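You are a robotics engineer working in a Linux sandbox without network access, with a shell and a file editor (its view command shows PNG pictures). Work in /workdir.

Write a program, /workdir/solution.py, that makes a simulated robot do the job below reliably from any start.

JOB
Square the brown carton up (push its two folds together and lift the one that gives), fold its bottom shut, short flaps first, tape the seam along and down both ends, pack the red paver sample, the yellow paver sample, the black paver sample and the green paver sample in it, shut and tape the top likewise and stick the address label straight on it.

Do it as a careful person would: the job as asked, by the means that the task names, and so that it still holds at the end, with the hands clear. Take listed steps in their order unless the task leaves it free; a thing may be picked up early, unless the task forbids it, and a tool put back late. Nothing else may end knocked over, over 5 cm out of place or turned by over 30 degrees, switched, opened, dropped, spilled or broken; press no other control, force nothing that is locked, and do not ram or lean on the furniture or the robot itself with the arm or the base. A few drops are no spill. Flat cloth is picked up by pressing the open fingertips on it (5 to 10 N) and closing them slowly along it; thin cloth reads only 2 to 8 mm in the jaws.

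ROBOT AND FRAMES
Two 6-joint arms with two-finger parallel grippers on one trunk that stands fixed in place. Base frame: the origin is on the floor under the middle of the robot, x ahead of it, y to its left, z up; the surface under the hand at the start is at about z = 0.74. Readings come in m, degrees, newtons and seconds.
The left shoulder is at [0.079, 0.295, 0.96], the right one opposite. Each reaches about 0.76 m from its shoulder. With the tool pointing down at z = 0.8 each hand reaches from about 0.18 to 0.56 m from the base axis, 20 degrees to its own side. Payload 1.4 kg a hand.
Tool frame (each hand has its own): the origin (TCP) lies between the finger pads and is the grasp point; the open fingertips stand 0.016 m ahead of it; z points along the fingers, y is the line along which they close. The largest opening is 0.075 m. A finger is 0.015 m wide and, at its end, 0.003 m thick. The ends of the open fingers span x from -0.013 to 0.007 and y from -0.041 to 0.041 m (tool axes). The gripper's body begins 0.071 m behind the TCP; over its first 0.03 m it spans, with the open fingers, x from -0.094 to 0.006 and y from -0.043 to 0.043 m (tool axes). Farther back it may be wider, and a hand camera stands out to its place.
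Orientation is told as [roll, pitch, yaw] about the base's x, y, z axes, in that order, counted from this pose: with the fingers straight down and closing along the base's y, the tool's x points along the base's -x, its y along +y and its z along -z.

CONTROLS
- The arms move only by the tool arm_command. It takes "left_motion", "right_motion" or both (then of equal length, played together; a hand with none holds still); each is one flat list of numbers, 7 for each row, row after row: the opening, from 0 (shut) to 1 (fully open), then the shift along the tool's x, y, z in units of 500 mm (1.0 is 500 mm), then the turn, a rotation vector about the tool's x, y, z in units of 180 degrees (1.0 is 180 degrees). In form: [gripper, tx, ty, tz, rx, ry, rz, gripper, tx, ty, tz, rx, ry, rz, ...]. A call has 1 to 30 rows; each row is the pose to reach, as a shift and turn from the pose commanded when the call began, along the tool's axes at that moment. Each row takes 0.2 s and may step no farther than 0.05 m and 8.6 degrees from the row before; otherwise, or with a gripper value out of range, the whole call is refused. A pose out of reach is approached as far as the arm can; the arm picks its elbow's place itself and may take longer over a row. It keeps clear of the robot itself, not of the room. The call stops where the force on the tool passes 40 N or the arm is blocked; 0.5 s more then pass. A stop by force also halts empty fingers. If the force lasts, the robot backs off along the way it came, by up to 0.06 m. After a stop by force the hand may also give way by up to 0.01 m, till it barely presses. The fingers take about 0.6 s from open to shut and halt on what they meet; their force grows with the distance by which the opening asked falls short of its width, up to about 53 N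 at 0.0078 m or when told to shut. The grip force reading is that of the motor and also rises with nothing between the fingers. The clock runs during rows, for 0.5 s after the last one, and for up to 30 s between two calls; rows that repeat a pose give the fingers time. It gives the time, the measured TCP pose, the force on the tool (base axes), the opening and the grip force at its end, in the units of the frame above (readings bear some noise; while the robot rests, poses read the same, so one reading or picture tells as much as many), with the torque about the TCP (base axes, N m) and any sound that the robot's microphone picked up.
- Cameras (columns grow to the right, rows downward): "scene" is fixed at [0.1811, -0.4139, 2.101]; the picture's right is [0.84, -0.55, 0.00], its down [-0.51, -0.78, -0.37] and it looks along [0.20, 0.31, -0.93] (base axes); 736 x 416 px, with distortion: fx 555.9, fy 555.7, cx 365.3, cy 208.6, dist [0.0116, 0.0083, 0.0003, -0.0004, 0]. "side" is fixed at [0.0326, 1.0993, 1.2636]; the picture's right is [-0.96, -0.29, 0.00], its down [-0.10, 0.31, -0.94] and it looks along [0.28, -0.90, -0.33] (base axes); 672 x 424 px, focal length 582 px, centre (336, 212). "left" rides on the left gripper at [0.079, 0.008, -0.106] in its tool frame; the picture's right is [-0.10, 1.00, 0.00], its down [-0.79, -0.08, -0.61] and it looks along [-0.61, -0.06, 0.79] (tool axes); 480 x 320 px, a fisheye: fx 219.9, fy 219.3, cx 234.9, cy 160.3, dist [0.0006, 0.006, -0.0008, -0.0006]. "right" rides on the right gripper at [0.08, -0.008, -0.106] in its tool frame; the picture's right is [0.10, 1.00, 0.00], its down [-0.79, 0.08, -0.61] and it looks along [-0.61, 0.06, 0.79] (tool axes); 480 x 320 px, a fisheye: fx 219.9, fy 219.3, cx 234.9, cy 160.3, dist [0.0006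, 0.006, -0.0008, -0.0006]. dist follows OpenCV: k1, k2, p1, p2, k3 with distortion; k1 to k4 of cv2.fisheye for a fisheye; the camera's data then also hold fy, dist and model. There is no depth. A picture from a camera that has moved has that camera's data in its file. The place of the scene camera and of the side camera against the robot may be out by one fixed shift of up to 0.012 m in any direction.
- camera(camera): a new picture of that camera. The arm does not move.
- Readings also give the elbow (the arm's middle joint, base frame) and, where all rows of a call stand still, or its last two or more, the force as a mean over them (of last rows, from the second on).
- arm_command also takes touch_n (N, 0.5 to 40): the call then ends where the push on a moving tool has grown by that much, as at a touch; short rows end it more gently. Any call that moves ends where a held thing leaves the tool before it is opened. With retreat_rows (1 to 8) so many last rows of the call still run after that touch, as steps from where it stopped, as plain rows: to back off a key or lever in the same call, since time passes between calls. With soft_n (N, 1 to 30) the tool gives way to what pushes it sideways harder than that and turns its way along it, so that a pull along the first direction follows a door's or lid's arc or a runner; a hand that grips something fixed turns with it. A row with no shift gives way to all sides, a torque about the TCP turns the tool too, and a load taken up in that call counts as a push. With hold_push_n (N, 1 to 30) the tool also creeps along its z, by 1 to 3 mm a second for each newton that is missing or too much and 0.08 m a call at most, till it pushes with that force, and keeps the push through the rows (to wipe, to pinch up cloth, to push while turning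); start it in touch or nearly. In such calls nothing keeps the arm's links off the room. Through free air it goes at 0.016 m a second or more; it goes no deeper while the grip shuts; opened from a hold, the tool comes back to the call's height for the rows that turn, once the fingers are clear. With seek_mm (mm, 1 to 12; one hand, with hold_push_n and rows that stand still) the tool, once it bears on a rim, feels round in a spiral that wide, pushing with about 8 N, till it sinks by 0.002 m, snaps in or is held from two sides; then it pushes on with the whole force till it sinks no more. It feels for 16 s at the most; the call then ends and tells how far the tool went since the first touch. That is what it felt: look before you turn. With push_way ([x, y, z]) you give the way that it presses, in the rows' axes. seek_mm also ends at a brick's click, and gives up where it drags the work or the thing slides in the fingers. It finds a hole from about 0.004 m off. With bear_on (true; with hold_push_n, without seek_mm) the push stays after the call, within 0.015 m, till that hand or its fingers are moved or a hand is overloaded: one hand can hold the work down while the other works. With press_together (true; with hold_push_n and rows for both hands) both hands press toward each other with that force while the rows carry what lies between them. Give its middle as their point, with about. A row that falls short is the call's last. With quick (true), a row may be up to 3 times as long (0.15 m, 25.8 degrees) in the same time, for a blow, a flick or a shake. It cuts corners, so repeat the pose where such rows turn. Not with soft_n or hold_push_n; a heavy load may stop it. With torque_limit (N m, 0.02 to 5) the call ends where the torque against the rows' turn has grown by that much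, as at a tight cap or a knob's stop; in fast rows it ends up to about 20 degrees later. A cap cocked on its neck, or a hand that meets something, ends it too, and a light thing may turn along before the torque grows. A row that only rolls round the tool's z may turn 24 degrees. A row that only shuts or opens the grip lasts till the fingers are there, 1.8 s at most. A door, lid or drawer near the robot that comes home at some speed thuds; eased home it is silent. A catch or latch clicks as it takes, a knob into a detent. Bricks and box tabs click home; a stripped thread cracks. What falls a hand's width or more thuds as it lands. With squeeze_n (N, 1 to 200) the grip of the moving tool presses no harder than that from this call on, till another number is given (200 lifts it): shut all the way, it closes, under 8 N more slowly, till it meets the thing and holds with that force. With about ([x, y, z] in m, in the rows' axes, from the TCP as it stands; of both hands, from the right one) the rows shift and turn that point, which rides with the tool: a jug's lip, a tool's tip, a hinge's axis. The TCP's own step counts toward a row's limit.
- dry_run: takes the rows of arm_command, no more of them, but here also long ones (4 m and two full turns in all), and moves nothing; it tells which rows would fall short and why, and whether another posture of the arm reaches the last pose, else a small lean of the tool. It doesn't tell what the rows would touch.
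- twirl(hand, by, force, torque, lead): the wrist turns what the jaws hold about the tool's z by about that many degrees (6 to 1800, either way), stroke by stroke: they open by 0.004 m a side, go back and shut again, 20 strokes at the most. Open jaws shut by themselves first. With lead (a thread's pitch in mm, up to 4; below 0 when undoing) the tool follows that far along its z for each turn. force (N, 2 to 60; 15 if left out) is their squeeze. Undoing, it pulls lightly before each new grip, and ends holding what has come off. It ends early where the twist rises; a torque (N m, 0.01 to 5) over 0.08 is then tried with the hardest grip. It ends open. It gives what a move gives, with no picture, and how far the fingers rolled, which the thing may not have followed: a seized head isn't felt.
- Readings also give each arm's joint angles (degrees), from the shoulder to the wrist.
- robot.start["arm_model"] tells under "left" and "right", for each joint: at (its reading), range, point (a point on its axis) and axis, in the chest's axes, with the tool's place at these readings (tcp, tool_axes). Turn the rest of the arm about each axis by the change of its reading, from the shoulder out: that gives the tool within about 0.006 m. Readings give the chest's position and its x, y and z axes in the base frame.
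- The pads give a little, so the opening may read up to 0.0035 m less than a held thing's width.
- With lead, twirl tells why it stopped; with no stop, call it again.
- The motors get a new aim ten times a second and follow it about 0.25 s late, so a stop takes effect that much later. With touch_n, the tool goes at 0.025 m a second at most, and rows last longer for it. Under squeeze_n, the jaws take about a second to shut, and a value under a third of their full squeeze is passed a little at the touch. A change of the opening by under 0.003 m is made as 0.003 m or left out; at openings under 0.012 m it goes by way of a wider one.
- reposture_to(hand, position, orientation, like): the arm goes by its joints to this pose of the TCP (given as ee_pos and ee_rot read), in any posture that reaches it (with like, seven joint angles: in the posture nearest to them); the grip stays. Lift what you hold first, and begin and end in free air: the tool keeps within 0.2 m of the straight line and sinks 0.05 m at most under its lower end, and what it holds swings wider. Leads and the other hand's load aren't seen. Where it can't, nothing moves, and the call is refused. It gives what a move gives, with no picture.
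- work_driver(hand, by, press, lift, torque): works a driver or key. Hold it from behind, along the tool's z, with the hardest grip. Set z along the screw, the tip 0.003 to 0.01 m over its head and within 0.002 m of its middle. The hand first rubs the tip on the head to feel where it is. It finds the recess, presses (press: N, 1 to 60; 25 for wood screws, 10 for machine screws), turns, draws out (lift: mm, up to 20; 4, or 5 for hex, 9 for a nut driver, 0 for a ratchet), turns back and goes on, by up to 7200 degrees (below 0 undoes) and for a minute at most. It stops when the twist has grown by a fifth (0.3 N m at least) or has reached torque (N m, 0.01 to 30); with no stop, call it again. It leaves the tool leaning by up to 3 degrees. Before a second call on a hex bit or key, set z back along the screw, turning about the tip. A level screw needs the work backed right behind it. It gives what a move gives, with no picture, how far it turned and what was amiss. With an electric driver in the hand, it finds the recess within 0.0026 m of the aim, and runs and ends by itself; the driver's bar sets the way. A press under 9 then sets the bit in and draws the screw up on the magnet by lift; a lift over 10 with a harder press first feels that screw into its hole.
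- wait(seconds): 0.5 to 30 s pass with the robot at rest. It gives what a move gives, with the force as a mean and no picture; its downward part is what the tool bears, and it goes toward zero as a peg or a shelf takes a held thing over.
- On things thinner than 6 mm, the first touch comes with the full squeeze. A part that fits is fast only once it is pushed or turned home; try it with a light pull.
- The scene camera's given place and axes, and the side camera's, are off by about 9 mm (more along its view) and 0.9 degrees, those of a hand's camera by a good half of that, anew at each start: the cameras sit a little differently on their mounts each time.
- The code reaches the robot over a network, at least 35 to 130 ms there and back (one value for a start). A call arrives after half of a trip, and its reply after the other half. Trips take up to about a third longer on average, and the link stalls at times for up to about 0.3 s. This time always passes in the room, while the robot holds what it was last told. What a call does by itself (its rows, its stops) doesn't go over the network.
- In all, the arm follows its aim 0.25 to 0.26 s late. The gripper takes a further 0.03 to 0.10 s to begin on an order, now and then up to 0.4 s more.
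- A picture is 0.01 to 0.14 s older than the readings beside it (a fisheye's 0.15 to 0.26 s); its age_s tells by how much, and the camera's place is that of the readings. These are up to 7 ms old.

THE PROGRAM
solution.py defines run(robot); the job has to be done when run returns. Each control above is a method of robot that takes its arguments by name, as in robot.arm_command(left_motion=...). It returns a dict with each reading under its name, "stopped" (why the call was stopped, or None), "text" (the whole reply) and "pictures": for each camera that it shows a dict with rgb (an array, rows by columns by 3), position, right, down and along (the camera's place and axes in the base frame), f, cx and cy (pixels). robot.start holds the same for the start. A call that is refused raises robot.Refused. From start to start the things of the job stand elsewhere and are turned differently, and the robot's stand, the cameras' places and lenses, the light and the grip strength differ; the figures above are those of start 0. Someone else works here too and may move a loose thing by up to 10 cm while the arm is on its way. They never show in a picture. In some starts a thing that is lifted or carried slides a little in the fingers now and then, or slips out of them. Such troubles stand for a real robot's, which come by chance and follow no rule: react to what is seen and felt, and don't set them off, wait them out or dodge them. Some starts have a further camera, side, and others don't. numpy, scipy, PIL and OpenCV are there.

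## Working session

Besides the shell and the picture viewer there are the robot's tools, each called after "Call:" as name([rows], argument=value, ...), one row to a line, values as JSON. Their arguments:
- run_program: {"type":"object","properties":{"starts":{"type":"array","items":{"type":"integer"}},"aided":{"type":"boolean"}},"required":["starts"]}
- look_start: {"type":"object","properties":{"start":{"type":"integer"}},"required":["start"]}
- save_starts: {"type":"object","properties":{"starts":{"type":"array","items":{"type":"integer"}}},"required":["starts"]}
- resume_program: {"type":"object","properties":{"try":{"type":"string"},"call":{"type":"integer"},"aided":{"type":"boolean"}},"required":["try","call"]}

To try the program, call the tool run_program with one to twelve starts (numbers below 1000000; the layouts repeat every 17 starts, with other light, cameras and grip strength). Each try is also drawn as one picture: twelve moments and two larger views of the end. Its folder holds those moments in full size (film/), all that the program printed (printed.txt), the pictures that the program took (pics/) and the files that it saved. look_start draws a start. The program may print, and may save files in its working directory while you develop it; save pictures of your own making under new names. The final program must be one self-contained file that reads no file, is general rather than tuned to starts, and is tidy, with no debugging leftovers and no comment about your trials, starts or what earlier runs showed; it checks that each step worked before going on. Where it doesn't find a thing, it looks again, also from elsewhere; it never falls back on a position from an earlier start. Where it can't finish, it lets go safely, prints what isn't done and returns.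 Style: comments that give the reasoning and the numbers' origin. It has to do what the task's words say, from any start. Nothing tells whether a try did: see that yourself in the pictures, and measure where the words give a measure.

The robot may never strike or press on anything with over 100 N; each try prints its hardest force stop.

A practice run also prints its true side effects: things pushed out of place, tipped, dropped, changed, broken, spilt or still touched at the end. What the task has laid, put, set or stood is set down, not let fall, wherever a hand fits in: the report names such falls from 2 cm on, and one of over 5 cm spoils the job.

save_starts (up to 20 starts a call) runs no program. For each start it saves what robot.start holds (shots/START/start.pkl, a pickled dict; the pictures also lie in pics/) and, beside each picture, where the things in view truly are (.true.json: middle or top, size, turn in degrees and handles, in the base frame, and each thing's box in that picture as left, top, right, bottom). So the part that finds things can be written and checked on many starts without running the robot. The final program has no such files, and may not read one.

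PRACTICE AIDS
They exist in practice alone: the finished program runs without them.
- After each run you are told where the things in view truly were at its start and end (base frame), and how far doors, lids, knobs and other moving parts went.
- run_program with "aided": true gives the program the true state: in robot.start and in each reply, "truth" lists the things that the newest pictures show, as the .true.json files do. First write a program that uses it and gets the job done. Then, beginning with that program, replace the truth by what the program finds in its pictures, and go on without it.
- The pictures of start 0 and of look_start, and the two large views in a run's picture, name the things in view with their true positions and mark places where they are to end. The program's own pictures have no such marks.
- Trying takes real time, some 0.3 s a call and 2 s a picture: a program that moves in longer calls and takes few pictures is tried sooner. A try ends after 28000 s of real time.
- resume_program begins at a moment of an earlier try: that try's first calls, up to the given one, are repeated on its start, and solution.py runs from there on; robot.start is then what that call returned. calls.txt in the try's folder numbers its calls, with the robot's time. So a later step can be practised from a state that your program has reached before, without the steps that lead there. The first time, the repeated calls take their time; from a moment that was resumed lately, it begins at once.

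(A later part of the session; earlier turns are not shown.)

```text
truly, at the end (base frame, m): brown carton middle [0.373, -0.113, 0.864], turned -53.0 degrees; paver sample middle [0.539, 0.232, 0.757], turned 59.0 degrees; brown carton inside top [0.435, -0.067, 0.906], turned -53.0 degrees; paver sample middle [0.411, 0.155, 0.757], turned -96.0 degrees; paver sample middle [0.396, 0.244, 0.757], turned 97.0 degrees; paver sample middle [0.548, 0.123, 0.757], turned 46.0 degrees; address label middle [0.693, 0.14, 0.815], turned -77.0 degrees; brown carton left bottom flap middle [0.392, -0.009, 0.912], turned to 84.7 degrees (shut 90.0, open 0.0); brown carton front bottom flap middle [0.384, -0.105, 0.948], turned to 19.9 degrees (shut 90.0, open 0.0); brown carton right wall middle [0.503, -0.158, 0.864], turned to 88.8 degrees (shut 90.0, open 0.0); brown carton front top flap middle [0.374, -0.112, 0.778], turned to 0.3 degrees (shut 90.0, open 0.0); brown carton right bottom flap middle [0.481, -0.127, 0.916], turned to 78.8 degrees (shut 90.0, open 0.0); brown carton left wall middle [0.37, 0.022, 0.864], turned to 88.8 degrees (shut 90.0, open 0.0); brown carton right top flap middle [0.503, -0.158, 0.782], turned to 0.0 degrees (shut 90.0, open 0.0); brown carton back bottom flap middle [0.503, -0.02, 0.95], turned to -8.2 degrees (shut 90.0, open 0.0); brown carton back wall middle [0.499, -0.023, 0.864], turned to 91.2 degrees (shut 90.0, open 0.0)
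truly, parts that move: brown carton front bottom flap turns from 90 (shut) to 0 (open) degrees: 0 at the start, -0.4 to 60.9 on the way, 19.9 at the end; brown carton left bottom flap turns from 90 (shut) to 0 (open) degrees: 0 at the start, -0.7 to 114.5 on the way, 84.7 at the end; brown carton back bottom flap turns from 90 (shut) to 0 (open) degrees: 0 at the start, -21.9 to 0.4 on the way, -8.2 at the end; brown carton left wall turns from 90 (shut) to 0 (open) degrees: 2 at the start, 2 to 135 on the way, 88.8 at the end; brown carton right bottom flap turns from 90 (shut) to 0 (open) degrees: -0 at the start, -0 to 117.7 on the way, 78.8 at the end; brown carton back wall turns from 90 (shut) to 0 (open) degrees: 178 at the start, 45 to 178 on the way, 91.2 at the end; brown carton left top flap turns from 90 (shut) to 0 (open) degrees: 0 at the start, 0 to 0.5 on the way, 0.2 at the end; brown carton front top flap turns from 90 (shut) to 0 (open) degrees: 0 at the start, -2.5 to 1.1 on the way, 0.3 at the end
FAILED 5 fold the bottom shut long ['fold_long_flaps:736'] Failed('the near flap does not go down')

start 76: the program ran to its end; ended at 346 s after 185 calls; force stops 0; side effects: sample carton left bottom is still touched; sample carton front bottom is still touched; picture: runs/077_start76/film.png
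truly, at the start (base frame, m): paver sample middle [0.499, 0.28, 0.757], turned 89.0 degrees; brown carton inside top [0.468, -0.075, 0.818], turned -90.0 degrees; paver sample middle [0.38, 0.112, 0.757], turned -178.0 degrees; paver sample middle [0.499, 0.099, 0.757], turned 18.0 degrees; paver sample middle [0.613, 0.28, 0.757], turned -70.0 degrees; address label middle [0.63, 0.17, 0.815], turned -90.0 degrees; brown carton left bottom flap middle [0.428, -0.04, 0.748], turned to 0.0 degrees (shut 90.0, open 0.0); brown carton front bottom flap middle [0.424, -0.075, 0.742], turned to 0.0 degrees (shut 90.0, open 0.0); brown carton back bottom flap middle [0.424, -0.225, 0.751], turned to 0.0 degrees (shut 90.0, open 0.0); brown carton left wall middle [0.51, -0.04, 0.748], turned to 2.0 degrees (shut 90.0, open 0.0); brown carton right bottom flap middle [0.428, -0.26, 0.744], turned to -0.0 degrees (shut 90.0, open 0.0); brown carton back wall middle [0.51, -0.225, 0.751], turned to 178.0 degrees (shut 90.0, open 0.0); brown carton right wall middle [0.51, -0.26, 0.744], turned to 2.0 degrees (shut 90.0, open 0.0); brown carton left top flap middle [0.592, -0.04, 0.748], turned to 0.0 degrees (shut 90.0, open 0.0); brown carton front top flap middle [0.596, -0.075, 0.742], turned to 0.0 degrees (shut 90.0, open 0.0); label feeder middle [0.656, 0.17, 0.777], turned -90.0 degrees
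truly, at the end (base frame, m): brown carton middle [0.353, -0.078, 0.912], turned -60.0 degrees; paver sample middle [0.499, 0.28, 0.757], turned 89.0 degrees; paver sample middle [0.393, 0.237, 0.757], turned 90.0 degrees; paver sample middle [0.613, 0.28, 0.757], turned -70.0 degrees; address label middle [0.63, 0.17, 0.815], turned -90.0 degrees; brown carton left bottom flap middle [0.393, 0.027, 0.939], turned to 86.2 degrees (shut 90.0, open 0.0); brown carton front bottom flap middle [0.39, -0.064, 0.987], turned to 23.3 degrees (shut 90.0, open 0.0); brown carton left wall middle [0.361, 0.056, 0.898], turned to 89.6 degrees (shut 90.0, open 0.0); brown carton right top flap middle [0.447, -0.144, 0.802], turned to -0.0 degrees (shut 90.0, open 0.0); brown carton right wall middle [0.472, -0.137, 0.88], turned to 89.6 degrees (shut 90.0, open 0.0); brown carton front top flap middle [0.327, -0.086, 0.83], turned to -1.4 degrees (shut 90.0, open 0.0); brown carton right bottom flap middle [0.467, -0.101, 0.93], turned to 82.3 degrees (shut 90.0, open 0.0); brown carton left top flap middle [0.337, 0.049, 0.819], turned to 1.0 degrees (shut 90.0, open 0.0); brown carton back bottom flap middle [0.508, 0.006, 0.947], turned to -5.5 degrees (shut 90.0, open 0.0); brown carton back wall middle [0.479, -0.003, 0.866], turned to 90.4 degrees (shut 90.0, open 0.0); brown carton back top flap middle [0.453, -0.011, 0.784], turned to 1.4 degrees (shut 90.0, open 0.0)
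truly, parts that move: brown carton left bottom flap turns from 90 (shut) to 0 (open) degrees: 0 at the start, -0.6 to 110.7 on the way, 86.2 at the end; brown carton front bottom flap turns from 90 (shut) to 0 (open) degrees: 0 at the start, -0.5 to 58.2 on the way, 23.3 at the end; brown carton back bottom flap turns from 90 (shut) to 0 (open) degrees: 0 at the start, -21 to 0.2 on the way, -5.5 at the end; brown carton left wall turns from 90 (shut) to 0 (open) degrees: 2 at the start, 2 to 135 on the way, 89.6 at the end; brown carton right bottom flap turns from 90 (shut) to 0 (open) degrees: -0 at the start, -0 to 115.2 on the way, 82.3 at the end; brown carton back wall turns from 90 (shut) to 0 (open) degrees: 178 at the start, 45 to 178 on the way, 90.4 at the end; brown carton right wall turns from 90 (shut) to 0 (open) degrees: 2 at the start, 2 to 135 on the way, 89.6 at the end; brown carton left top flap turns from 90 (shut) to 0 (open) degrees: 0 at the start, 0 to 1.4 on the way, 1 at the end
FAILED 5 fold the bottom shut long ['fold_long_flaps:736'] Failed('the near flap does not go down')

start 78: the program ran to its end; ended at 314 s after 172 calls; force stops 0; side effects: none; picture: runs/077_start78/film.png
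truly, at the start (base frame, m): brown carton middle [0.345, -0.13, 0.742], turned -76.0 degrees; paver sample middle [0.298, 0.094, 0.757], turned -58.0 degrees; brown carton inside top [0.304, -0.14, 0.818], turned -76.0 degrees; paver sample middle [0.438, 0.194, 0.757], turned -41.0 degrees; paver sample middle [0.427, 0.085, 0.757], turned 20.0 degrees; paver sample middle [0.404, 0.294, 0.757], turned 11.0 degrees; address label middle [0.533, 0.087, 0.815], turned -87.0 degrees; brown carton left wall middle [0.337, -0.096, 0.748], turned to 2.0 degrees (shut 90.0, open 0.0); brown carton left bottom flap middle [0.256, -0.115, 0.748], turned to 0.0 degrees (shut 90.0, open 0.0); brown carton front bottom flap middle [0.261, -0.15, 0.742], turned to 0.0 degrees (shut 90.0, open 0.0); brown carton left top flap middle [0.417, -0.076, 0.748], turned to 0.0 degrees (shut 90.0, open 0.0); brown carton front top flap middle [0.429, -0.109, 0.742], turned to 0.0 degrees (shut 90.0, open 0.0); brown carton back wall middle [0.38, -0.275, 0.751], turned to 178.0 degrees (shut 90.0, open 0.0); brown carton back bottom flap middle [0.296, -0.296, 0.751], turned to 0.0 degrees (shut 90.0, open 0.0); brown carton back top flap middle [0.464, -0.255, 0.751], turned to 0.0 degrees (shut 90.0, open 0.0); brown carton right wall middle [0.389, -0.31, 0.744], turned to 2.0 degrees (shut 90.0, open 0.0)
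truly, at the end (base frame, m): brown carton middle [0.319, -0.095, 0.864], turned -51.0 degrees; paver sample middle [0.298, 0.094, 0.757], turned -58.0 degrees; brown carton inside top [0.379, -0.047, 0.906], turned -51.0 degrees; paver sample middle [0.438, 0.194, 0.757], turned -41.0 degrees; paver sample middle [0.524, 0.278, 0.757], turned 54.0 degrees; paver sample middle [0.404, 0.294, 0.757], turned 11.0 degrees; address label middle [0.533, 0.087, 0.815], turned -87.0 degrees; brown carton left bottom flap middle [0.333, 0.008, 0.91], turned to 86.6 degrees (shut 90.0, open 0.0); brown carton front bottom flap middle [0.331, -0.085, 0.947], turned to 24.3 degrees (shut 90.0, open 0.0); brown carton right wall middle [0.45, -0.136, 0.864], turned to 88.3 degrees (shut 90.0, open 0.0); brown carton right bottom flap middle [0.427, -0.106, 0.915], turned to 79.7 degrees (shut 90.0, open 0.0); brown carton left wall middle [0.31, 0.039, 0.864], turned to 88.3 degrees (shut 90.0, open 0.0); brown carton back bottom flap middle [0.445, 0.0, 0.95], turned to -6.1 degrees (shut 90.0, open 0.0); brown carton right top flap middle [0.45, -0.136, 0.782], turned to -0.0 degrees (shut 90.0, open 0.0); brown carton front top flap middle [0.318, -0.095, 0.778], turned to -1.2 degrees (shut 90.0, open 0.0); brown carton back wall middle [0.441, -0.002, 0.864], turned to 91.7 degrees (shut 90.0, open 0.0)
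truly, parts that move: brown carton left wall turns from 90 (shut) to 0 (open) degrees: 2 at the start, 2 to 135 on the way, 88.3 at the end; brown carton left bottom flap turns from 90 (shut) to 0 (open) degrees: 0 at the start, -0.2 to 108.6 on the way, 86.6 at the end; brown carton front bottom flap turns from 90 (shut) to 0 (open) degrees: 0 at the start, -0.3 to 57.7 on the way, 24.3 at the end; brown carton left top flap turns from 90 (shut) to 0 (open) degrees: 0 at the start, 0 to 2.5 on the way, 0.8 at the end; brown carton front top flap turns from 90 (shut) to 0 (open) degrees: 0 at the start, -3 to 1.7 on the way, -1.2 at the end; brown carton back wall turns from 90 (shut) to 0 (open) degrees: 178 at the start, 45 to 178 on the way, 91.7 at the end; brown carton back bottom flap turns from 90 (shut) to 0 (open) degrees: 0 at the start, -22.9 to 0 on the way, -6.1 at the end; brown carton back top flap turns from 90 (shut) to 0 (open) degrees: 0 at the start, -0.1 to 1.4 on the way, 0.9 at the end
FAILED 5 fold the bottom shut long ['fold_long_flaps:736'] Failed('the near flap does not go down')

start 81: the program ran to its end; ended at 69 s after 37 calls; force stops 0; side effects: none; picture: runs/077_start81/film.png
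truly, at the start (base frame, m): brown carton middle [0.4, -0.084, 0.742], turned -107.0 degrees; paver sample middle [0.291, 0.103, 0.757], turned -2.0 degrees; brown carton inside top [0.36, -0.072, 0.818], turned -107.0 degrees; paver sample middle [0.285, 0.258, 0.757], turned 114.0 degrees; paver sample middle [0.39, 0.111, 0.757], turned 134.0 degrees; paver sample middle [0.392, 0.269, 0.757], turned 55.0 degrees; address label middle [0.599, 0.132, 0.815], turned -91.0 degrees; brown carton front bottom flap middle [0.317, -0.06, 0.742], turned to 0.0 degrees (shut 90.0, open 0.0); brown carton left bottom flap middle [0.331, -0.027, 0.748], turned to 0.0 degrees (shut 90.0, open 0.0); brown carton left wall middle [0.41, -0.05, 0.748], turned to 2.0 degrees (shut 90.0, open 0.0); brown carton back bottom flap middle [0.275, -0.203, 0.751], turned to 0.0 degrees (shut 90.0, open 0.0); brown carton back wall middle [0.357, -0.228, 0.751], turned to 178.0 degrees (shut 90.0, open 0.0); brown carton left top flap middle [0.489, -0.074, 0.748], turned to 0.0 degrees (shut 90.0, open 0.0); brown carton front top flap middle [0.483, -0.109, 0.742], turned to 0.0 degrees (shut 90.0, open 0.0); brown carton back top flap middle [0.44, -0.252, 0.751], turned to 0.0 degrees (shut 90.0, open 0.0); label feeder middle [0.625, 0.131, 0.777], turned -91.0 degrees
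truly, at the end (base frame, m): paver sample middle [0.291, 0.103, 0.757], turned -2.0 degrees; brown carton inside top [0.36, -0.072, 0.818], turned -107.0 degrees; paver sample middle [0.285, 0.258, 0.757], turned 114.0 degrees; paver sample middle [0.39, 0.111, 0.757], turned 134.0 degrees; paver sample middle [0.392, 0.269, 0.757], turned 55.0 degrees; address label middle [0.599, 0.132, 0.815], turned -91.0 degrees; red tape gun middle [0.469, -0.502, 0.769], turned 17.0 degrees
truly, parts that move: brown carton front bottom flap turns from 90 (shut) to 0 (open) degrees: 0 at the start, 0 to 0 on the way, 0 at the end; brown carton left bottom flap turns from 90 (shut) to 0 (open) degrees: 0 at the start, 0 to 0 on the way, 0 at the end; brown carton left wall turns from 90 (shut) to 0 (open) degrees: 2 at the start, 2 to 2 on the way, 2 at the end; brown carton back bottom flap turns from 90 (shut) to 0 (open) degrees: 0 at the start, 0 to 0 on the way, 0 at the end; brown carton back wall turns from 90 (shut) to 0 (open) degrees: 178 at the start, 178 to 178 on the way, 178 at the end; brown carton left top flap turns from 90 (shut) to 0 (open) degrees: 0 at the start, 0 to 0 on the way, 0 at the end; brown carton front top flap turns from 90 (shut) to 0 (open) degrees: 0 at the start, 0 to 0 on the way, 0 at the end; brown carton back top flap turns from 90 (shut) to 0 (open) degrees: 0 at the start, 0 to 0 on the way, 0 at the end
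FAILED 1 make room ['make_room:416', 'carrying:314', 'move_paver:378', 'nudge:360'] Failed('no hand can reach the red paver')

start 82: the program ran to its end; ended at 390 s after 203 calls; force stops 0; side effects: sample carton left bottom is still touched; sample carton front bottom is still touched; picture: runs/077_start82/film.png
truly, at the start (base frame, m): brown carton middle [0.51, -0.175, 0.742], turned -90.0 degrees; paver sample middle [0.406, 0.196, 0.757], turned -22.0 degrees; brown carton inside top [0.468, -0.175, 0.818], turned -90.0 degrees; paver sample middle [0.446, 0.024, 0.757], turned 109.0 degrees; paver sample middle [0.675, -0.062, 0.757], turned 4.0 degrees; paver sample middle [0.542, 0.191, 0.757], turned 59.0 degrees; address label middle [0.63, 0.07, 0.815], turned -90.0 degrees; brown carton left bottom flap middle [0.428, -0.14, 0.748], turned to 0.0 degrees (shut 90.0, open 0.0); brown carton front bottom flap middle [0.424, -0.175, 0.742], turned to 0.0 degrees (shut 90.0, open 0.0); brown carton left wall middle [0.51, -0.14, 0.748], turned to 2.0 degrees (shut 90.0, open 0.0); brown carton back bottom flap middle [0.424, -0.325, 0.751], turned to 0.0 degrees (shut 90.0, open 0.0); brown carton right bottom flap middle [0.428, -0.36, 0.744], turned to -0.0 degrees (shut 90.0, open 0.0); brown carton back wall middle [0.51, -0.325, 0.751], turned to 178.0 degrees (shut 90.0, open 0.0); brown carton left top flap middle [0.592, -0.14, 0.748], turned to 0.0 degrees (shut 90.0, open 0.0); brown carton front top flap middle [0.596, -0.175, 0.742], turned to 0.0 degrees (shut 90.0, open 0.0); brown carton right wall middle [0.51, -0.36, 0.744], turned to 2.0 degrees (shut 90.0, open 0.0)
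truly, at the end (base frame, m): brown carton middle [0.364, -0.087, 0.913], turned -57.0 degrees; paver sample middle [0.406, 0.196, 0.757], turned -22.0 degrees; brown carton inside top [0.437, -0.041, 0.929], turned -57.0 degrees; paver sample middle [0.436, 0.294, 0.757], turned 55.0 degrees; paver sample middle [0.459, 0.112, 0.757], turned 127.0 degrees; paver sample middle [0.542, 0.191, 0.757], turned 59.0 degrees; address label middle [0.63, 0.07, 0.815], turned -90.0 degrees; brown carton left bottom flap middle [0.398, 0.022, 0.939], turned to 85.6 degrees (shut 90.0, open 0.0); brown carton front bottom flap middle [0.4, -0.069, 0.987], turned to 22.8 degrees (shut 90.0, open 0.0); brown carton left wall middle [0.364, 0.048, 0.897], turned to 89.9 degrees (shut 90.0, open 0.0); brown carton right top flap middle [0.46, -0.149, 0.803], turned to -0.1 degrees (shut 90.0, open 0.0); brown carton right wall middle [0.485, -0.139, 0.881], turned to 89.9 degrees (shut 90.0, open 0.0); brown carton front top flap middle [0.337, -0.097, 0.831], turned to -1.4 degrees (shut 90.0, open 0.0); brown carton right bottom flap middle [0.479, -0.102, 0.93], turned to 82.7 degrees (shut 90.0, open 0.0); brown carton left top flap middle [0.34, 0.039, 0.818], turned to 0.9 degrees (shut 90.0, open 0.0); brown carton back bottom flap middle [0.513, 0.007, 0.946], turned to -5.9 degrees (shut 90.0, open 0.0)
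truly, parts that move: brown carton left bottom flap turns from 90 (shut) to 0 (open) degrees: 0 at the start, 0 to 108 on the way, 85.6 at the end; brown carton front bottom flap turns from 90 (shut) to 0 (open) degrees: 0 at the start, -0.4 to 57 on the way, 22.8 at the end; brown carton left wall turns from 90 (shut) to 0 (open) degrees: 2 at the start, 2 to 135 on the way, 89.9 at the end; brown carton back bottom flap turns from 90 (shut) to 0 (open) degrees: 0 at the start, -22.7 to 0 on the way, -5.9 at the end; brown carton right bottom flap turns from 90 (shut) to 0 (open) degrees: -0 at the start, -0 to 113.7 on the way, 82.7 at the end; brown carton back wall turns from 90 (shut) to 0 (open) degrees: 178 at the start, 45 to 178 on the way, 89.9 at the end; brown carton left top flap turns from 90 (shut) to 0 (open) degrees: 0 at the start, -0.4 to 2.6 on the way, 0.9 at the end; brown carton front top flap turns from 90 (shut) to 0 (open) degrees: 0 at the start, -2.6 to 1.6 on the way, -1.4 at the end
FAILED 5 fold the bottom shut long ['fold_long_flaps:736'] Failed('the near flap does not go down')

start 83: the program ran to its end; ended at 157 s after 86 calls; force stops 0; side effects: none; picture: runs/077_start83/film.png
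truly, at the start (base frame, m): brown carton middle [0.391, -0.217, 0.742], turned -10.0 degrees; paver sample middle [0.422, 0.191, 0.757], turned 123.0 degrees; brown carton inside top [0.383, -0.258, 0.818], turned -10.0 degrees; paver sample middle [0.325, 0.116, 0.757], turned -87.0 degrees; paver sample middle [0.427, 0.004, 0.757], turned 9.0 degrees; paver sample middle [0.327, 0.028, 0.757], turned 153.0 degrees; address label middle [0.555, 0.026, 0.815], turned -66.0 degrees; brown carton left top flap middle [0.371, -0.13, 0.748], turned to 0.0 degrees (shut 90.0, open 0.0); brown carton left wall middle [0.356, -0.211, 0.748], turned to 2.0 degrees (shut 90.0, open 0.0); brown carton front top flap middle [0.406, -0.132, 0.742], turned to 0.0 degrees (shut 90.0, open 0.0); brown carton left bottom flap middle [0.342, -0.292, 0.748], turned to 0.0 degrees (shut 90.0, open 0.0); brown carton front bottom flap middle [0.376, -0.302, 0.742], turned to 0.0 degrees (shut 90.0, open 0.0); label feeder middle [0.578, 0.036, 0.777], turned -66.0 degrees; brown carton back top flap middle [0.554, -0.159, 0.751], turned to 0.0 degrees (shut 90.0, open 0.0); brown carton back wall middle [0.538, -0.244, 0.751], turned to 178.0 degrees (shut 90.0, open 0.0); brown carton back bottom flap middle [0.523, -0.329, 0.751], turned to 0.0 degrees (shut 90.0, open 0.0)
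truly, at the end (base frame, m): brown carton middle [0.391, -0.217, 0.742], turned -10.0 degrees; paver sample middle [0.422, 0.191, 0.757], turned 123.0 degrees; brown carton inside top [0.383, -0.258, 0.818], turned -10.0 degrees; paver sample middle [0.325, 0.116, 0.757], turned -87.0 degrees; paver sample middle [0.387, 0.276, 0.757], turned 125.0 degrees; paver sample middle [0.327, 0.028, 0.757], turned 153.0 degrees; address label middle [0.555, 0.026, 0.815], turned -66.0 degrees; red tape gun middle [0.432, -0.567, 0.769], turned 26.0 degrees; brown carton left bottom flap middle [0.342, -0.292, 0.748], turned to 0.0 degrees (shut 90.0, open 0.0)
truly, parts that move: brown carton left top flap turns from 90 (shut) to 0 (open) degrees: 0 at the start, 0 to 0 on the way, 0 at the end; brown carton left wall turns from 90 (shut) to 0 (open) degrees: 2 at the start, 2 to 2 on the way, 2 at the end; brown carton front top flap turns from 90 (shut) to 0 (open) degrees: 0 at the start, 0 to 0 on the way, 0 at the end; brown carton left bottom flap turns from 90 (shut) to 0 (open) degrees: 0 at the start, 0 to 0 on the way, 0 at the end; brown carton front bottom flap turns from 90 (shut) to 0 (open) degrees: 0 at the start, 0 to 0 on the way, 0 at the end; brown carton back top flap turns from 90 (shut) to 0 (open) degrees: 0 at the start, 0 to 0 on the way, 0 at the end; brown carton back wall turns from 90 (shut) to 0 (open) degrees: 178 at the start, 178 to 178 on the way, 178 at the end; brown carton back bottom flap turns from 90 (shut) to 0 (open) degrees: 0 at the start, 0 to 0 on the way, 0 at the end
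FAILED 1 make room ['make_room:416', 'carrying:314', 'move_paver:383', 'take:291'] Failed('cannot get hold of the green')

start 84: the program ran to its end; ended at 360 s after 187 calls; force stops 0; side effects: sample carton back bottom is still touched; sample carton front bottom is still touched; picture: runs/077_start84/film.png
truly, at the start (base frame, m): paver sample middle [0.301, -0.005, 0.757], turned -38.0 degrees; brown carton inside top [0.452, -0.169, 0.818], turned -121.0 degrees; paver sample middle [0.319, 0.214, 0.757], turned 101.0 degrees; paver sample middle [0.422, 0.014, 0.757], turned 20.0 degrees; paver sample middle [0.412, 0.211, 0.757], turned 171.0 degrees; address label middle [0.563, 0.048, 0.815], turned -116.0 degrees; brown carton front bottom flap middle [0.414, -0.146, 0.742], turned to 0.0 degrees (shut 90.0, open 0.0); brown carton back bottom flap middle [0.337, -0.275, 0.751], turned to 0.0 degrees (shut 90.0, open 0.0); brown carton left bottom flap middle [0.435, -0.118, 0.748], turned to 0.0 degrees (shut 90.0, open 0.0); brown carton right bottom flap middle [0.322, -0.307, 0.744], turned to -0.0 degrees (shut 90.0, open 0.0); label feeder middle [0.587, 0.036, 0.777], turned -116.0 degrees; brown carton left wall middle [0.506, -0.16, 0.748], turned to 2.0 degrees (shut 90.0, open 0.0); brown carton back wall middle [0.411, -0.319, 0.751], turned to 178.0 degrees (shut 90.0, open 0.0); brown carton right wall middle [0.393, -0.349, 0.744], turned to 2.0 degrees (shut 90.0, open 0.0); brown carton left top flap middle [0.577, -0.202, 0.748], turned to 0.0 degrees (shut 90.0, open 0.0); brown carton front top flap middle [0.562, -0.235, 0.742], turned to 0.0 degrees (shut 90.0, open 0.0)
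truly, at the end (base frame, m): brown carton middle [0.404, -0.15, 0.859], turned -45.0 degrees; paver sample middle [0.524, 0.216, 0.757], turned 123.0 degrees; brown carton inside top [0.436, -0.107, 0.929], turned -45.0 degrees; paver sample middle [0.319, 0.214, 0.757], turned 101.0 degrees; paver sample middle [0.408, 0.32, 0.757], turned 91.0 degrees; paver sample middle [0.412, 0.211, 0.757], turned 171.0 degrees; address label middle [0.563, 0.048, 0.815], turned -116.0 degrees; brown carton back bottom flap middle [0.458, -0.075, 0.991], turned to 24.0 degrees (shut 90.0, open 0.0); brown carton left bottom flap middle [0.381, -0.056, 0.927], turned to 82.6 degrees (shut 90.0, open 0.0); brown carton front bottom flap middle [0.382, -0.158, 0.941], turned to 21.9 degrees (shut 90.0, open 0.0); brown carton back wall middle [0.498, -0.046, 0.923], turned to 90.0 degrees (shut 90.0, open 0.0); brown carton left wall middle [0.373, -0.019, 0.879], turned to 89.9 degrees (shut 90.0, open 0.0); brown carton right bottom flap middle [0.485, -0.161, 0.944], turned to 82.5 degrees (shut 90.0, open 0.0); brown carton front top flap middle [0.439, -0.127, 0.784], turned to 8.8 degrees (shut 90.0, open 0.0); brown carton right wall middle [0.529, -0.177, 0.904], turned to 90.0 degrees (shut 90.0, open 0.0); brown carton back top flap middle [0.528, -0.029, 0.843], turned to 4.6 degrees (shut 90.0, open 0.0)
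truly, parts that move: brown carton front bottom flap turns from 90 (shut) to 0 (open) degrees: 0 at the start, -0.9 to 59.4 on the way, 21.9 at the end; brown carton back bottom flap turns from 90 (shut) to 0 (open) degrees: 0 at the start, -21.9 to 24 on the way, 24 at the end; brown carton left bottom flap turns from 90 (shut) to 0 (open) degrees: 0 at the start, 0 to 107.2 on the way, 82.6 at the end; brown carton right bottom flap turns from 90 (shut) to 0 (open) degrees: -0 at the start, -0 to 113.4 on the way, 82.5 at the end; brown carton left wall turns from 90 (shut) to 0 (open) degrees: 2 at the start, 2 to 135 on the way, 89.9 at the end; brown carton back wall turns from 90 (shut) to 0 (open) degrees: 178 at the start, 45 to 178 on the way, 90 at the end; brown carton right wall turns from 90 (shut) to 0 (open) degrees: 2 at the start, 2 to 135 on the way, 90 at the end; brown carton left top flap turns from 90 (shut) to 0 (open) degrees: 0 at the start, 0 to 3.8 on the way, 1.1 at the end
FAILED 5 fold the bottom shut long ['fold_long_flaps:749'] Failed('the far flap jams')
```

```bash
cd /workdir; for s in 69 70 73 74 78 84; do python dev/show.py 077_start$s "STEP 5" 30 | grep -v "FIT" | cut -c1-150 | sed -n '1p;7,16p'; done; python dev/show.py 075_start60 "STEP 5" 24 | grep -v FIT | cut -c1-150
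```

```text
/workdir/runs/077_start69
[214|390] G:716 l e[0 2 0] F[-2 -1 7] w12.7 r e[3 -6 -11] F[0 0 2] w46.3
[215|392] G:724 l e[1 3 1] F[-2 0 8] w12.7 r e[2 2 -1] F[1 1 0] w63.3
[216|395] G:726 l e[1 0 3] F[-2 -1 11] w12.0 r e[0 0 -2] F[1 0 0]
[217|396] G:727 l e[1 0 3] F[-2 -1 12] w12.0 r e[-1 -3 -3] F[-2 0 -1]
[218|398] G:727 l e[1 0 3] F[-1 0 11] w12.0 r e[1 1 -1] F[-1 1 -1]
[219|400] G:728 l e[2 -1 2] F[1 1 0] w12.0 r e[2 0 -2] F[-1 -1 6]
[220|402] G:732 l e[-4 -5 -10] F[2 -1 -3] w30.1 r e[-1 2 -1] F[-1 -1 5]
[221|405] G:733 l e[0 1 -3] F[-1 0 -1] w30.1 r e[-4 -12 -18] F[-1 1 2]
[222|407] G:734 r e[-9 -40 -48] F[-1 -1 -1] | .423 -.079 -54 z864 lw89 rbf81 lbf85 fbf23 Kbf-7
[226|407] end real 978
/workdir/runs/077_start70
[175|329] G:716 l e[0 4 0] F[-1 -1 11] w12.6 r e[6 -4 -12] F[1 3 3] w46.2
[176|332] G:724 l e[0 4 0] F[-2 0 9] w12.6 r e[0 1 -1] F[-1 0 0] w63.3
[177|335] G:726 l e[0 -1 3] F[-3 0 11] w12.2 r e[0 0 0] F[0 1 0]
[178|337] G:728 l e[1 -1 2] F[1 1 2] w12.2 r e[2 0 -3] F[0 0 6]
[179|339] G:732 l e[-2 -2 -8] F[2 1 -1] w30.0 r e[0 -5 -6] F[0 -1 6]
[180|342] G:733 l e[-1 -1 -5] F[0 0 -2] w30.0 r e[-1 -11 -16] F[1 -1 2]
[181|344] G:734 r e[-6 -39 -48] F[1 2 0] | .402 -.047 -58 z897 lw90 rbf82 lbf86 fbf23 Kbf-5
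[185|344] end real 792
/workdir/runs/077_start73
[177|323] G:716 l e[0 3 -1] F[-2 -1 9] w12.5 r e[6 -3 -9] F[0 0 3] w46.3
[178|326] G:724 l e[0 3 -1] F[-3 -1 9] w12.5 r e[0 2 1] F[1 1 0] w63.4
[179|329] G:726 l e[0 0 2] F[-2 0 11] w12.2 r e[0 0 0] F[-1 -1 -1]
[180|331] G:728 l e[1 0 2] F[1 1 2] w12.2 r e[1 -2 -2] F[-1 -3 6]
[181|333] G:732 l e[-2 -3 -8] F[-1 -1 -2] w30.2 r e[-1 -11 -15] F[-1 0 1]
[182|336] G:733 l e[-1 0 -5] F[1 0 0] w30.2 r e[-1 -12 -16] F[0 0 2]
[183|338] G:734 r e[-8 -42 -46] F[-2 0 -1] | .382 -.071 -50 z878 lw89 rbf80 lbf86 fbf23 Kbf-6
[187|338] end real 821
/workdir/runs/077_start74
[215|400] G:716 l e[0 3 0] F[-2 -1 9] w12.7 r e[5 -6 -13] F[1 3 3] w46.4
[216|402] G:724 l e[0 3 0] F[-2 -2 8] w12.7 r e[0 0 0] F[0 0 0] w63.3
[217|405] G:726 l e[-3 -2 2] F[-4 -2 11] w12.2 r e[0 0 -3] F[0 0 -1]
[218|406] G:727 l e[-3 -2 2] F[-3 -1 11] w12.2 r e[1 -1 -4] F[-1 1 0]
[219|408] G:727 l e[-3 -2 2] F[-2 -1 11] w12.2 r e[-1 0 -2] F[1 1 0]
[220|411] G:728 l e[1 -1 2] F[1 0 1] w12.2 r e[4 2 -2] F[0 -1 6]
[221|412] G:732 l e[-3 -6 -9] F[1 0 -3] w30.0 r e[2 2 -2] F[-1 -1 4]
[222|415] G:733 l e[-1 0 1] F[-2 -2 -1] w30.0 r e[-1 -12 -19] F[-1 0 2]
[223|417] G:734 r e[-8 -41 -54] F[1 1 -1] | .436 -.068 -54 z864 lw89 rbf79 lbf85 fbf20 Kbf-8
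[227|417] end real 1058
/workdir/runs/077_start78
[160|297] G:716 l e[2 5 -1] F[-3 -2 9] w12.5 r e[6 -3 -7] F[0 2 4] w46.6
[161|299] G:724 l e[2 5 0] F[-3 -1 9] w12.5 r e[1 1 1] F[0 0 1] w63.6
[162|302] G:726 l e[3 1 4] F[-2 -2 11] w12.2 r e[-1 0 -2] F[-1 -1 0]
[163|303] G:727 l e[3 2 4] F[-2 -1 10] w12.2 r e[-1 0 -2] F[3 2 0]
[164|304] G:727 l e[3 2 4] F[-1 -2 11] w12.2 r e[1 0 -2] F[1 1 0]
[165|307] G:728 l e[3 0 3] F[0 0 2] w12.2 r e[1 0 -1] F[0 -1 6]
[166|309] G:732 l e[-2 -3 -8] F[0 -1 -2] w30.2 r e[0 1 0] F[-1 -1 5]
[167|311] G:733 l e[0 0 0] F[2 1 1] w30.2 r e[-1 -10 -16] F[0 0 2]
[168|314] G:734 r e[-5 -40 -47] F[1 1 0] | .380 -.049 -51 z864 lw88 rbf80 lbf87 fbf24 Kbf-6
[172|314] end real 755
/workdir/runs/077_start84
[169|330] G:716 l e[1 3 0] F[-3 -2 10] w12.6 r e[6 -4 -10] F[1 2 3] w46.6
[170|332] G:724 l e[1 3 0] F[-3 -3 8] w12.6 r e[2 3 -1] F[2 1 1] w63.6
[171|335] G:726 l e[1 -1 4] F[-3 -3 11] w12.2 r e[0 1 -1] F[0 0 -1]
[172|336] G:727 l e[1 -1 4] F[-3 -2 11] w12.2 r e[-1 0 -1] F[0 1 -1]
[173|338] G:727 l e[1 -1 4] F[-4 -2 10] w12.2 r e[0 1 -1] F[2 1 0]
[174|340] G:728 l e[2 0 3] F[2 1 2] w12.2 r e[2 0 -3] F[-2 -3 5]
[175|342] G:732 l e[-4 -4 -10] F[-1 -1 -3] w30.3 r e[0 1 -1] F[-2 -2 5]
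[176|345] G:733 l e[0 2 -3] F[-2 0 -1] w30.3 r e[-2 -10 -15] F[-1 0 2]
[177|347] G:734 r e[0 -12 -9] F[0 -4 13]
[178|350] G:741 l e[-1 -1 3] F[-4 -3 -2] w52.4 r e[0 -12 -9] F[0 -3 13]
/workdir/runs/075_start60
[124|245] === STEP 5 fold the bottom shut long
[125|249] G:683 l e[2 0 -1] F[0 -1 0] w34.0 r e[4 -7 -12] F[0 -2 2] w46.1
[128|252] G:685 l e[-1 1 2] F[1 -1 1] w34.0 r e[4 -7 -12] F[-1 0 2] w46.1
[129|253] G:686 l e[-1 1 2] F[-1 0 0] w13.0 r e[4 -7 -12] F[-1 -1 1] w46.1
[130|256] G:687 l e[2 1 5] F[-3 0 5] w13.0 r e[4 -7 -12] F[-1 -1 2] w46.1
[131|260] G:690 l e[3 3 2] F[-3 -2 9] w12.6 r e[4 -8 -12] F[0 -1 2] w46.1
[132|262] G:698 l e[3 3 2] F[-2 -1 9] w12.5 r e[0 3 0] F[1 0 1] w64.1
[133|265] G:700 l e[3 1 6] F[-3 -2 12] w12.0 r e[-1 1 0] F[0 2 1]
[134|267] G:701 l e[3 1 6] F[-3 -2 11] w12.0 r e[0 1 0] F[0 2 0]
[135|270] G:702 l e[6 6 7] F[-4 -1 14] w11.2 r e[3 10 9] F[-2 -1 9]
[136|273] G:706 l e[0 1 -2] F[0 1 0] w28.1 r e[-10 3 4] F[-3 0 8]
[137|275] G:707 r e[3 10 4] F[-2 0 10]
[138|278] G:714 l e[-2 -1 0] F[-6 -1 -4] w52.2 r e[3 10 4] F[-1 1 10]
[141|280] G:716 l e[0 0 7] F[-4 -2 -1] w52.2 r e[1 10 4] F[-1 0 11]
[142|282] G:717 l e[0 0 7] F[-2 -1 1] w2.7 r e[1 10 4] F[0 0 10]
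[143|288] G:720 l e[0 -3 3] F[-3 -1 5] w2.7 r e[2 10 4] F[-1 0 11]
[144|290] G:723 l e[1 2 6] F[-3 -1 1] w2.7 r e[2 10 4] F[-1 0 10]
[145|291] G:724 l e[1 2 6] F[-1 0 0] w22.5 r e[2 10 4] F[-2 0 11]
[146|293] G:725 l e[2 0 3] F[0 0 0] w22.5 r e[2 10 4] F[0 1 11]
[147|295] G:730 l e[-1 -1 1] F[1 1 1] w44.7 r e[2 10 4] F[-1 -1 11]
[148|298] G:731 l e[-7 2 0] F[-4 -2 13] w44.7 r e[2 10 4] F[-2 1 10]
[149|300] G:732 l e[-8 0 -2] F[-2 1 19] w44.7 r e[0 1 1] F[0 0 1] | .407 -.088 -60 z864 lw87 rbf90 lbf90 fbf90 Kbf90
```

```bash
cd /workdir; diff <(sed -n '/def fold_long_flaps/,/def far/p' dev/job_v2.py) <(sed -n '/def fold_long_flaps/,/def far/p' dev/job.py); sed -n '720,737p' dev/job.py
```

```text
16,17c16,17
<             """A flat hand meets the flap with the tip's rough corner, so it can press straight down and leave the light box in place."""
<             return P(on_flap('near', angle, H, 0.054, 0.045, aim(112, 40), off)[0], (0, 0.2 * f, -f))
---
>             """A flat hand meets the flap with the tip's rough corner, so it can press nearly straight down and leave the light box in place."""
>             return P(on_flap('near', angle, H, 0.054, 0.045, aim(112, 40), off)[0], (0, (0.15 + (90 - angle) / 250) * f, -f))
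23,28c23,29
<         rig.both((P(fork(H, 64, 0.008), -9 * Z), near(55)), (P(fork(H, 66, 0.009), -7 * Z), near(58, 6)), (P(fork(H, 70, 0.013), -3 * Z), near(67, 9)), v=0.04)
<         # The least rub would drag the box, so the outer finger moves well off before the left hand leaves.
<         L.opening = 0.38
<         out = fork(H, 68, 0.016).along(0, -0.008, 0)
<         rig.go(L, P(out), P(out.along(0, 0, -0.07)), P(fork(H, 45, 0.03).along(0, 0, -0.09)), v=0.06)
<         rig.go(R, near(80, 10), near(92, 13), v=0.04)
---
>         rig.both((P(fork(H, 64, 0.008), -9 * Z), near(55)), (P(fork(H, 62, 0.008), -6 * Z), near(56, 5)), (P(fork(H, 57, 0.01), -2 * Z), near(57, 7.5)), v=0.04)
>         # The least rub would drag the box. So the jaws open and go out toward the flap's edge, where there is room under it, before they leave.
>         L.opening = 0.4
>         out = fork(H, 54, 0.045).along(0, -0.003, 0)
>         rig.go(L, P(fork(H, 55, 0.02).along(0, -0.005, 0)), P(out), v=0.05)
>         rig.go(L, P(out.along(0, 0, -0.06)), P(fork(H, 40, 0.05).along(0, 0, -0.08)), v=0.08)
>         rig.go(R, near(68, 8.5), near(80, 10), near(92, 13), v=0.04)
        def near(angle, f=0, off=0.004):
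            """A flat hand meets the flap with the tip's rough corner, so it can press nearly straight down and leave the light box in place."""
            return P(on_flap('near', angle, H, 0.054, 0.045, aim(112, 40), off)[0], (0, (0.15 + (90 - angle) / 250) * f, -f))
        R.opening = 0.85
        rig.go(R, hold(85, 0.045, 0), hold(85, 0.045, 0).shifted(0, 0, 0.03), P(tip_at((0.085, 0.02, H + 0.1), aim(115, 45, 6))), v=0.12)
        R.opening = 0
        rig.both((P(fork(H, 52, 0.002), -8 * Z), near(45).shifted(0, 0, 0.06)), (P(fork(H, 64, 0.008), -9 * Z), near(50, off=0.025)), v=0.12, w=15)
        rig.trim(R)
        rig.both((P(fork(H, 64, 0.008), -9 * Z), near(55)), (P(fork(H, 62, 0.008), -6 * Z), near(56, 5)), (P(fork(H, 57, 0.01), -2 * Z), near(57, 7.5)), v=0.04)
        # The least rub would drag the box. So the jaws open and go out toward the flap's edge, where there is room under it, before they leave.
        L.opening = 0.4
        out = fork(H, 54, 0.045).along(0, -0.003, 0)
        rig.go(L, P(fork(H, 55, 0.02).along(0, -0.005, 0)), P(out), v=0.05)
        rig.go(L, P(out.along(0, 0, -0.06)), P(fork(H, 40, 0.05).along(0, 0, -0.08)), v=0.08)
        rig.go(R, near(68, 8.5), near(80, 10), near(92, 13), v=0.04)
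        if R.miss > 0.018:
            raise Failed('the near flap does not go down')
```

```bash
cd /workdir; python dev/show.py 077_start68 "STEP 2" 40 | cut -c1-170; python dev/show.py 077_start71 "STEP 2" 60 | grep -v place_hands | cut -c1-170
```

```text
/workdir/runs/077_start68
[74|133] === STEP 2 square the carton up
[75|133] SEE carton True (0.519 -0.105 -108) err[-2, -4]), 1, 'tilt', 0) share 0.99
[77|147] place_hands:196 l e[-3 -1 2] F[-1 2 0]
[78|152] place_hands:197 r e[-2 2 5] F[-5 0 3]
[81|152] SEE carton True (0.518 -0.106 -108) err[-3, -5]), 1, 'tilt', 0) share 1.00
[82|157] slide_carton:511 l e[0 0 0] F[0 -1 0] r e[0 0 0] F[-2 0 1] STOP stopped in row 20 (left hand): the force on the tool passed its limit at 40 N (the reading
[83|158] slide_carton:513 l e[-1 5 -11] F[-1 -2 -1] r e[-5 1 -9] F[0 0 -1]
[84|158] SEE carton True (0.497 -0.134 -102) err[-3, -5]), 0, 'tilt', 0) share 1.00
[85|163] place_hands:196 l e[-1 10 -16] F[1 -1 -3]
[87|165] place_hands:197 r e[1 1 7] F[-6 2 2]
[91|166] SEE carton True (0.498 -0.134 -102) err[-2, -5]), 0, 'tilt', 0) share 1.00
[92|171] slide_carton:511 l e[-7 4 -5] F[-7 6 4] r e[6 -7 0] F[4 2 1]
[93|173] slide_carton:512 l e[1 2 -7] F[1 -2 -2] r e[3 -3 7] F[-2 1 1]
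[94|175] slide_carton:513 l e[0 3 -9] F[1 -1 -3] r e[-3 -2 -8] F[-2 1 0]
[95|175] SEE carton True (0.471 -0.173 -87) err[-2, -5]), 0, 'tilt', 0) share 1.00
[97|186] place_hands:196 l e[-1 3 -8] F[1 -1 -3]
[98|191] place_hands:197 r e[-6 1 -9] F[1 0 -2]
[101|191] SEE carton True (0.470 -0.172 -87) err[-3, -4]), 0, 'tilt', 0) share 0.99
[102|194] slide_carton:511 l e[0 0 0] F[1 -2 -1] r e[0 0 0] F[0 1 -1] STOP stopped in row 8 (left hand): the force on the tool passed its limit at 40 N (the readings
[103|195] slide_carton:513 l e[-1 4 -4] F[0 0 -1] r e[-1 -1 -5] F[2 1 -1]
[104|195] SEE carton True (0.471 -0.164 -87) err[-2, -5]), 1, 'tilt', 0) share 0.98
[105|199] place_hands:196 l e[-6 5 -12] F[2 -1 -3]
[107|203] place_hands:197 r e[1 -4 3] F[-3 2 2]
[111|204] SEE carton True (0.470 -0.163 -87) err[-3, -4]), 1, 'tilt', 0) share 0.99
[112|206] slide_carton:511 l e[0 0 0] F[2 -2 0] r e[0 0 0] F[-4 4 1] STOP stopped in row 9 (left hand): the force on the tool passed its limit at 40 N (the readings
[113|208] slide_carton:513 l e[-4 5 -5] F[-1 0 -3] r e[0 0 -5] F[4 -2 -1]
[114|208] SEE carton True (0.471 -0.167 -87) err[-2, -4]), 0, 'tilt', 0) share 1.00
[115|212] place_hands:196 l e[-5 8 -10] F[1 -1 -4]
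[117|214] place_hands:197 r e[3 -4 6] F[-2 1 2]
[121|215] SEE carton True (0.470 -0.166 -87) err[-3, -3]), 0, 'tilt', 0) share 0.99
[122|217] slide_carton:511 l e[0 0 0] F[1 -3 -1] r e[0 0 0] F[-4 5 1] STOP stopped in row 9 (left hand): the force on the tool passed its limit at 40 N (the readings
[123|219] slide_carton:513 l e[-2 5 -4] F[0 -1 -2] r e[-1 0 -6] F[3 0 -1]
[124|219] SEE carton True (0.470 -0.170 -87) err[-3, -5]), 0, 'tilt', 0) share 1.00
[125|222] place_hands:196 l e[-4 8 -11] F[2 -1 -2]
[127|227] place_hands:197 r e[-3 -1 -10] F[0 -1 0]
[131|227] SEE carton True (0.470 -0.169 -87) err[-3, -4]), 0, 'tilt', 0) share 0.99
[132|230] slide_carton:511 l e[0 0 0] F[1 -2 0] r e[0 0 0] F[1 2 1] STOP stopped in row 7 (left hand): the force on the tool passed its limit at 40 N (the readings
[133|232] slide_carton:513 l e[-2 2 -6] F[1 0 -3] r e[0 -1 -5] F[3 1 -2]
[134|232] SEE carton True (0.471 -0.163 -87) err[-2, -5]), 0, 'tilt', 0) share 0.98
[135|235] place_hands:196 l e[-3 4 -11] F[1 -1 -2]
/workdir/runs/077_start71
[75|136] === STEP 2 square the carton up
[76|136] SEE carton True (0.376 -0.108 -6) err[-1, 5]), 0, 'tilt', 0) share 0.99
[81|155] SEE carton True (0.376 -0.107 -6) err[-1, 6]), 0, 'tilt', 0) share 1.00
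[82|158] slide_carton:511 l e[0 0 0] F[0 -2 -1] r e[0 0 0] F[0 1 1] STOP stopped in row 8 (right hand): the force on the tool passed its limit at 40 N (the reading
[83|159] slide_carton:513 l e[-3 5 -5] F[1 0 -1] r e[0 -1 -2] F[2 0 -1]
[84|159] SEE carton True (0.375 -0.111 -6) err[-2, 6]), -1, 'tilt', 0) share 0.99
[91|170] SEE carton True (0.375 -0.112 -5) err[-2, 5]), 0, 'tilt', 0) share 0.99
[92|173] slide_carton:511 l e[0 0 0] F[0 -3 -1] r e[0 0 0] F[-1 1 1] STOP stopped in row 8 (right hand): the force on the tool passed its limit at 40 N (the reading
[93|175] slide_carton:513 l e[-2 4 -4] F[0 0 -2] r e[0 -4 0] F[2 0 -1]
[94|175] SEE carton True (0.375 -0.111 -6) err[-2, 6]), -1, 'tilt', 0) share 0.99
[101|186] SEE carton True (0.376 -0.111 -6) err[-1, 6]), -1, 'tilt', 0) share 0.99
[102|189] slide_carton:511 l e[0 0 0] F[1 -2 -1] r e[0 0 0] F[1 1 1] STOP stopped in row 9 (right hand): the force on the tool passed its limit at 40 N (the reading
[103|190] slide_carton:513 l e[-4 2 -3] F[1 0 -2] r e[0 0 0] F[1 1 -1]
[104|190] SEE carton True (0.375 -0.113 -6) err[-2, 6]), 0, 'tilt', 0) share 0.99
[111|201] SEE carton True (0.376 -0.114 -6) err[-1, 5]), 0, 'tilt', 0) share 0.99
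[112|204] slide_carton:511 l e[0 0 0] F[1 -3 -1] r e[0 0 0] F[-1 1 3] STOP stopped in row 9 (right hand): the force on the tool passed its limit at 40 N (the reading
[113|206] slide_carton:513 l e[-2 3 -4] F[0 -1 -1] r e[0 -3 0] F[2 0 0]
[114|206] SEE carton True (0.374 -0.119 -7) err[-2, 6]), -1, 'tilt', 0) share 0.99
[121|215] SEE carton True (0.375 -0.120 -6) err[-1, 5]), 0, 'tilt', 0) share 0.99
[123|224] slide_carton:511 l e[0 0 0] F[3 -2 -1] r e[0 0 0] F[-5 1 4] STOP stopped in row 14 (left hand): the force on the tool passed its limit at 40 N (the reading
[124|225] slide_carton:513 l e[-3 4 -11] F[1 -1 -1] r e[5 -2 1] F[-1 -1 -1]
[125|225] SEE carton True (0.364 -0.223 -28) err[-2, 5]), 0, 'tilt', 0) share 0.99
[132|233] SEE carton True (0.367 -0.223 -28) err[1, 5]), 0, 'tilt', 0) share 0.99
[133|236] slide_carton:511 l e[0 0 0] F[1 -3 -1] r e[0 0 0] F[1 0 1] STOP stopped in row 9 (right hand): the force on the tool passed its limit at 40 N (the reading
[134|238] slide_carton:513 l e[-1 3 -5] F[0 -1 -1] r e[0 -1 0] F[1 0 -1]
[135|238] SEE carton True (0.361 -0.231 -27) err[-1, 5]), 0, 'tilt', 0) share 0.99
[143|255] SEE carton True (0.359 -0.231 -27) err[-3, 5]), 0, 'tilt', 0) share 0.98
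[144|259] slide_carton:511 l e[-4 -7 -1] F[-1 -3 1] r e[-1 -4 2] F[2 0 2]
[145|261] slide_carton:512 l e[-2 -3 -4] F[2 -2 -2] r e[2 0 1] F[1 -1 -1]
[146|263] slide_carton:513 l e[-3 0 -3] F[2 -2 1] r e[-2 1 -5] F[1 0 -2]
[147|263] SEE carton True (0.371 -0.219 -44) err[-1, 4]), 0, 'tilt', 0) share 0.98
[152|274] SEE carton True (0.370 -0.220 -44) err[-2, 3]), 0, 'tilt', 0) share 0.98
[153|278] slide_carton:511 l e[-10 -3 -1] F[-3 1 2] r e[-8 -7 0] F[5 -5 1]
[154|280] slide_carton:512 l e[-5 -3 -4] F[-1 -2 -1] r e[2 0 1] F[3 0 -1]
[155|282] slide_carton:513 l e[-4 1 -4] F[1 -1 -1] r e[-3 1 -3] F[-2 0 0]
[156|282] SEE carton True (0.367 -0.214 -52) err[0, 3]), 0, 'tilt', 0) share 0.97
[162|298] SEE carton True (0.366 -0.214 -52) err[-1, 3]), 0, 'tilt', 0) share 1.00
[163|300] slide_carton:511 l e[0 0 0] F[1 -1 0] r e[0 0 0] F[-7 2 0] STOP stopped in row 9 (left hand): the force on the tool passed its limit at 40 N (the readings
[164|302] slide_carton:513 l e[-2 3 -3] F[0 0 -1] r e[-2 1 -10] F[2 -1 -1]
[164|302] ile "/workdir/dev/harness.py", line 75, in run | .413 -.276 -52 z748 lw2
[168|302] end real 720
```

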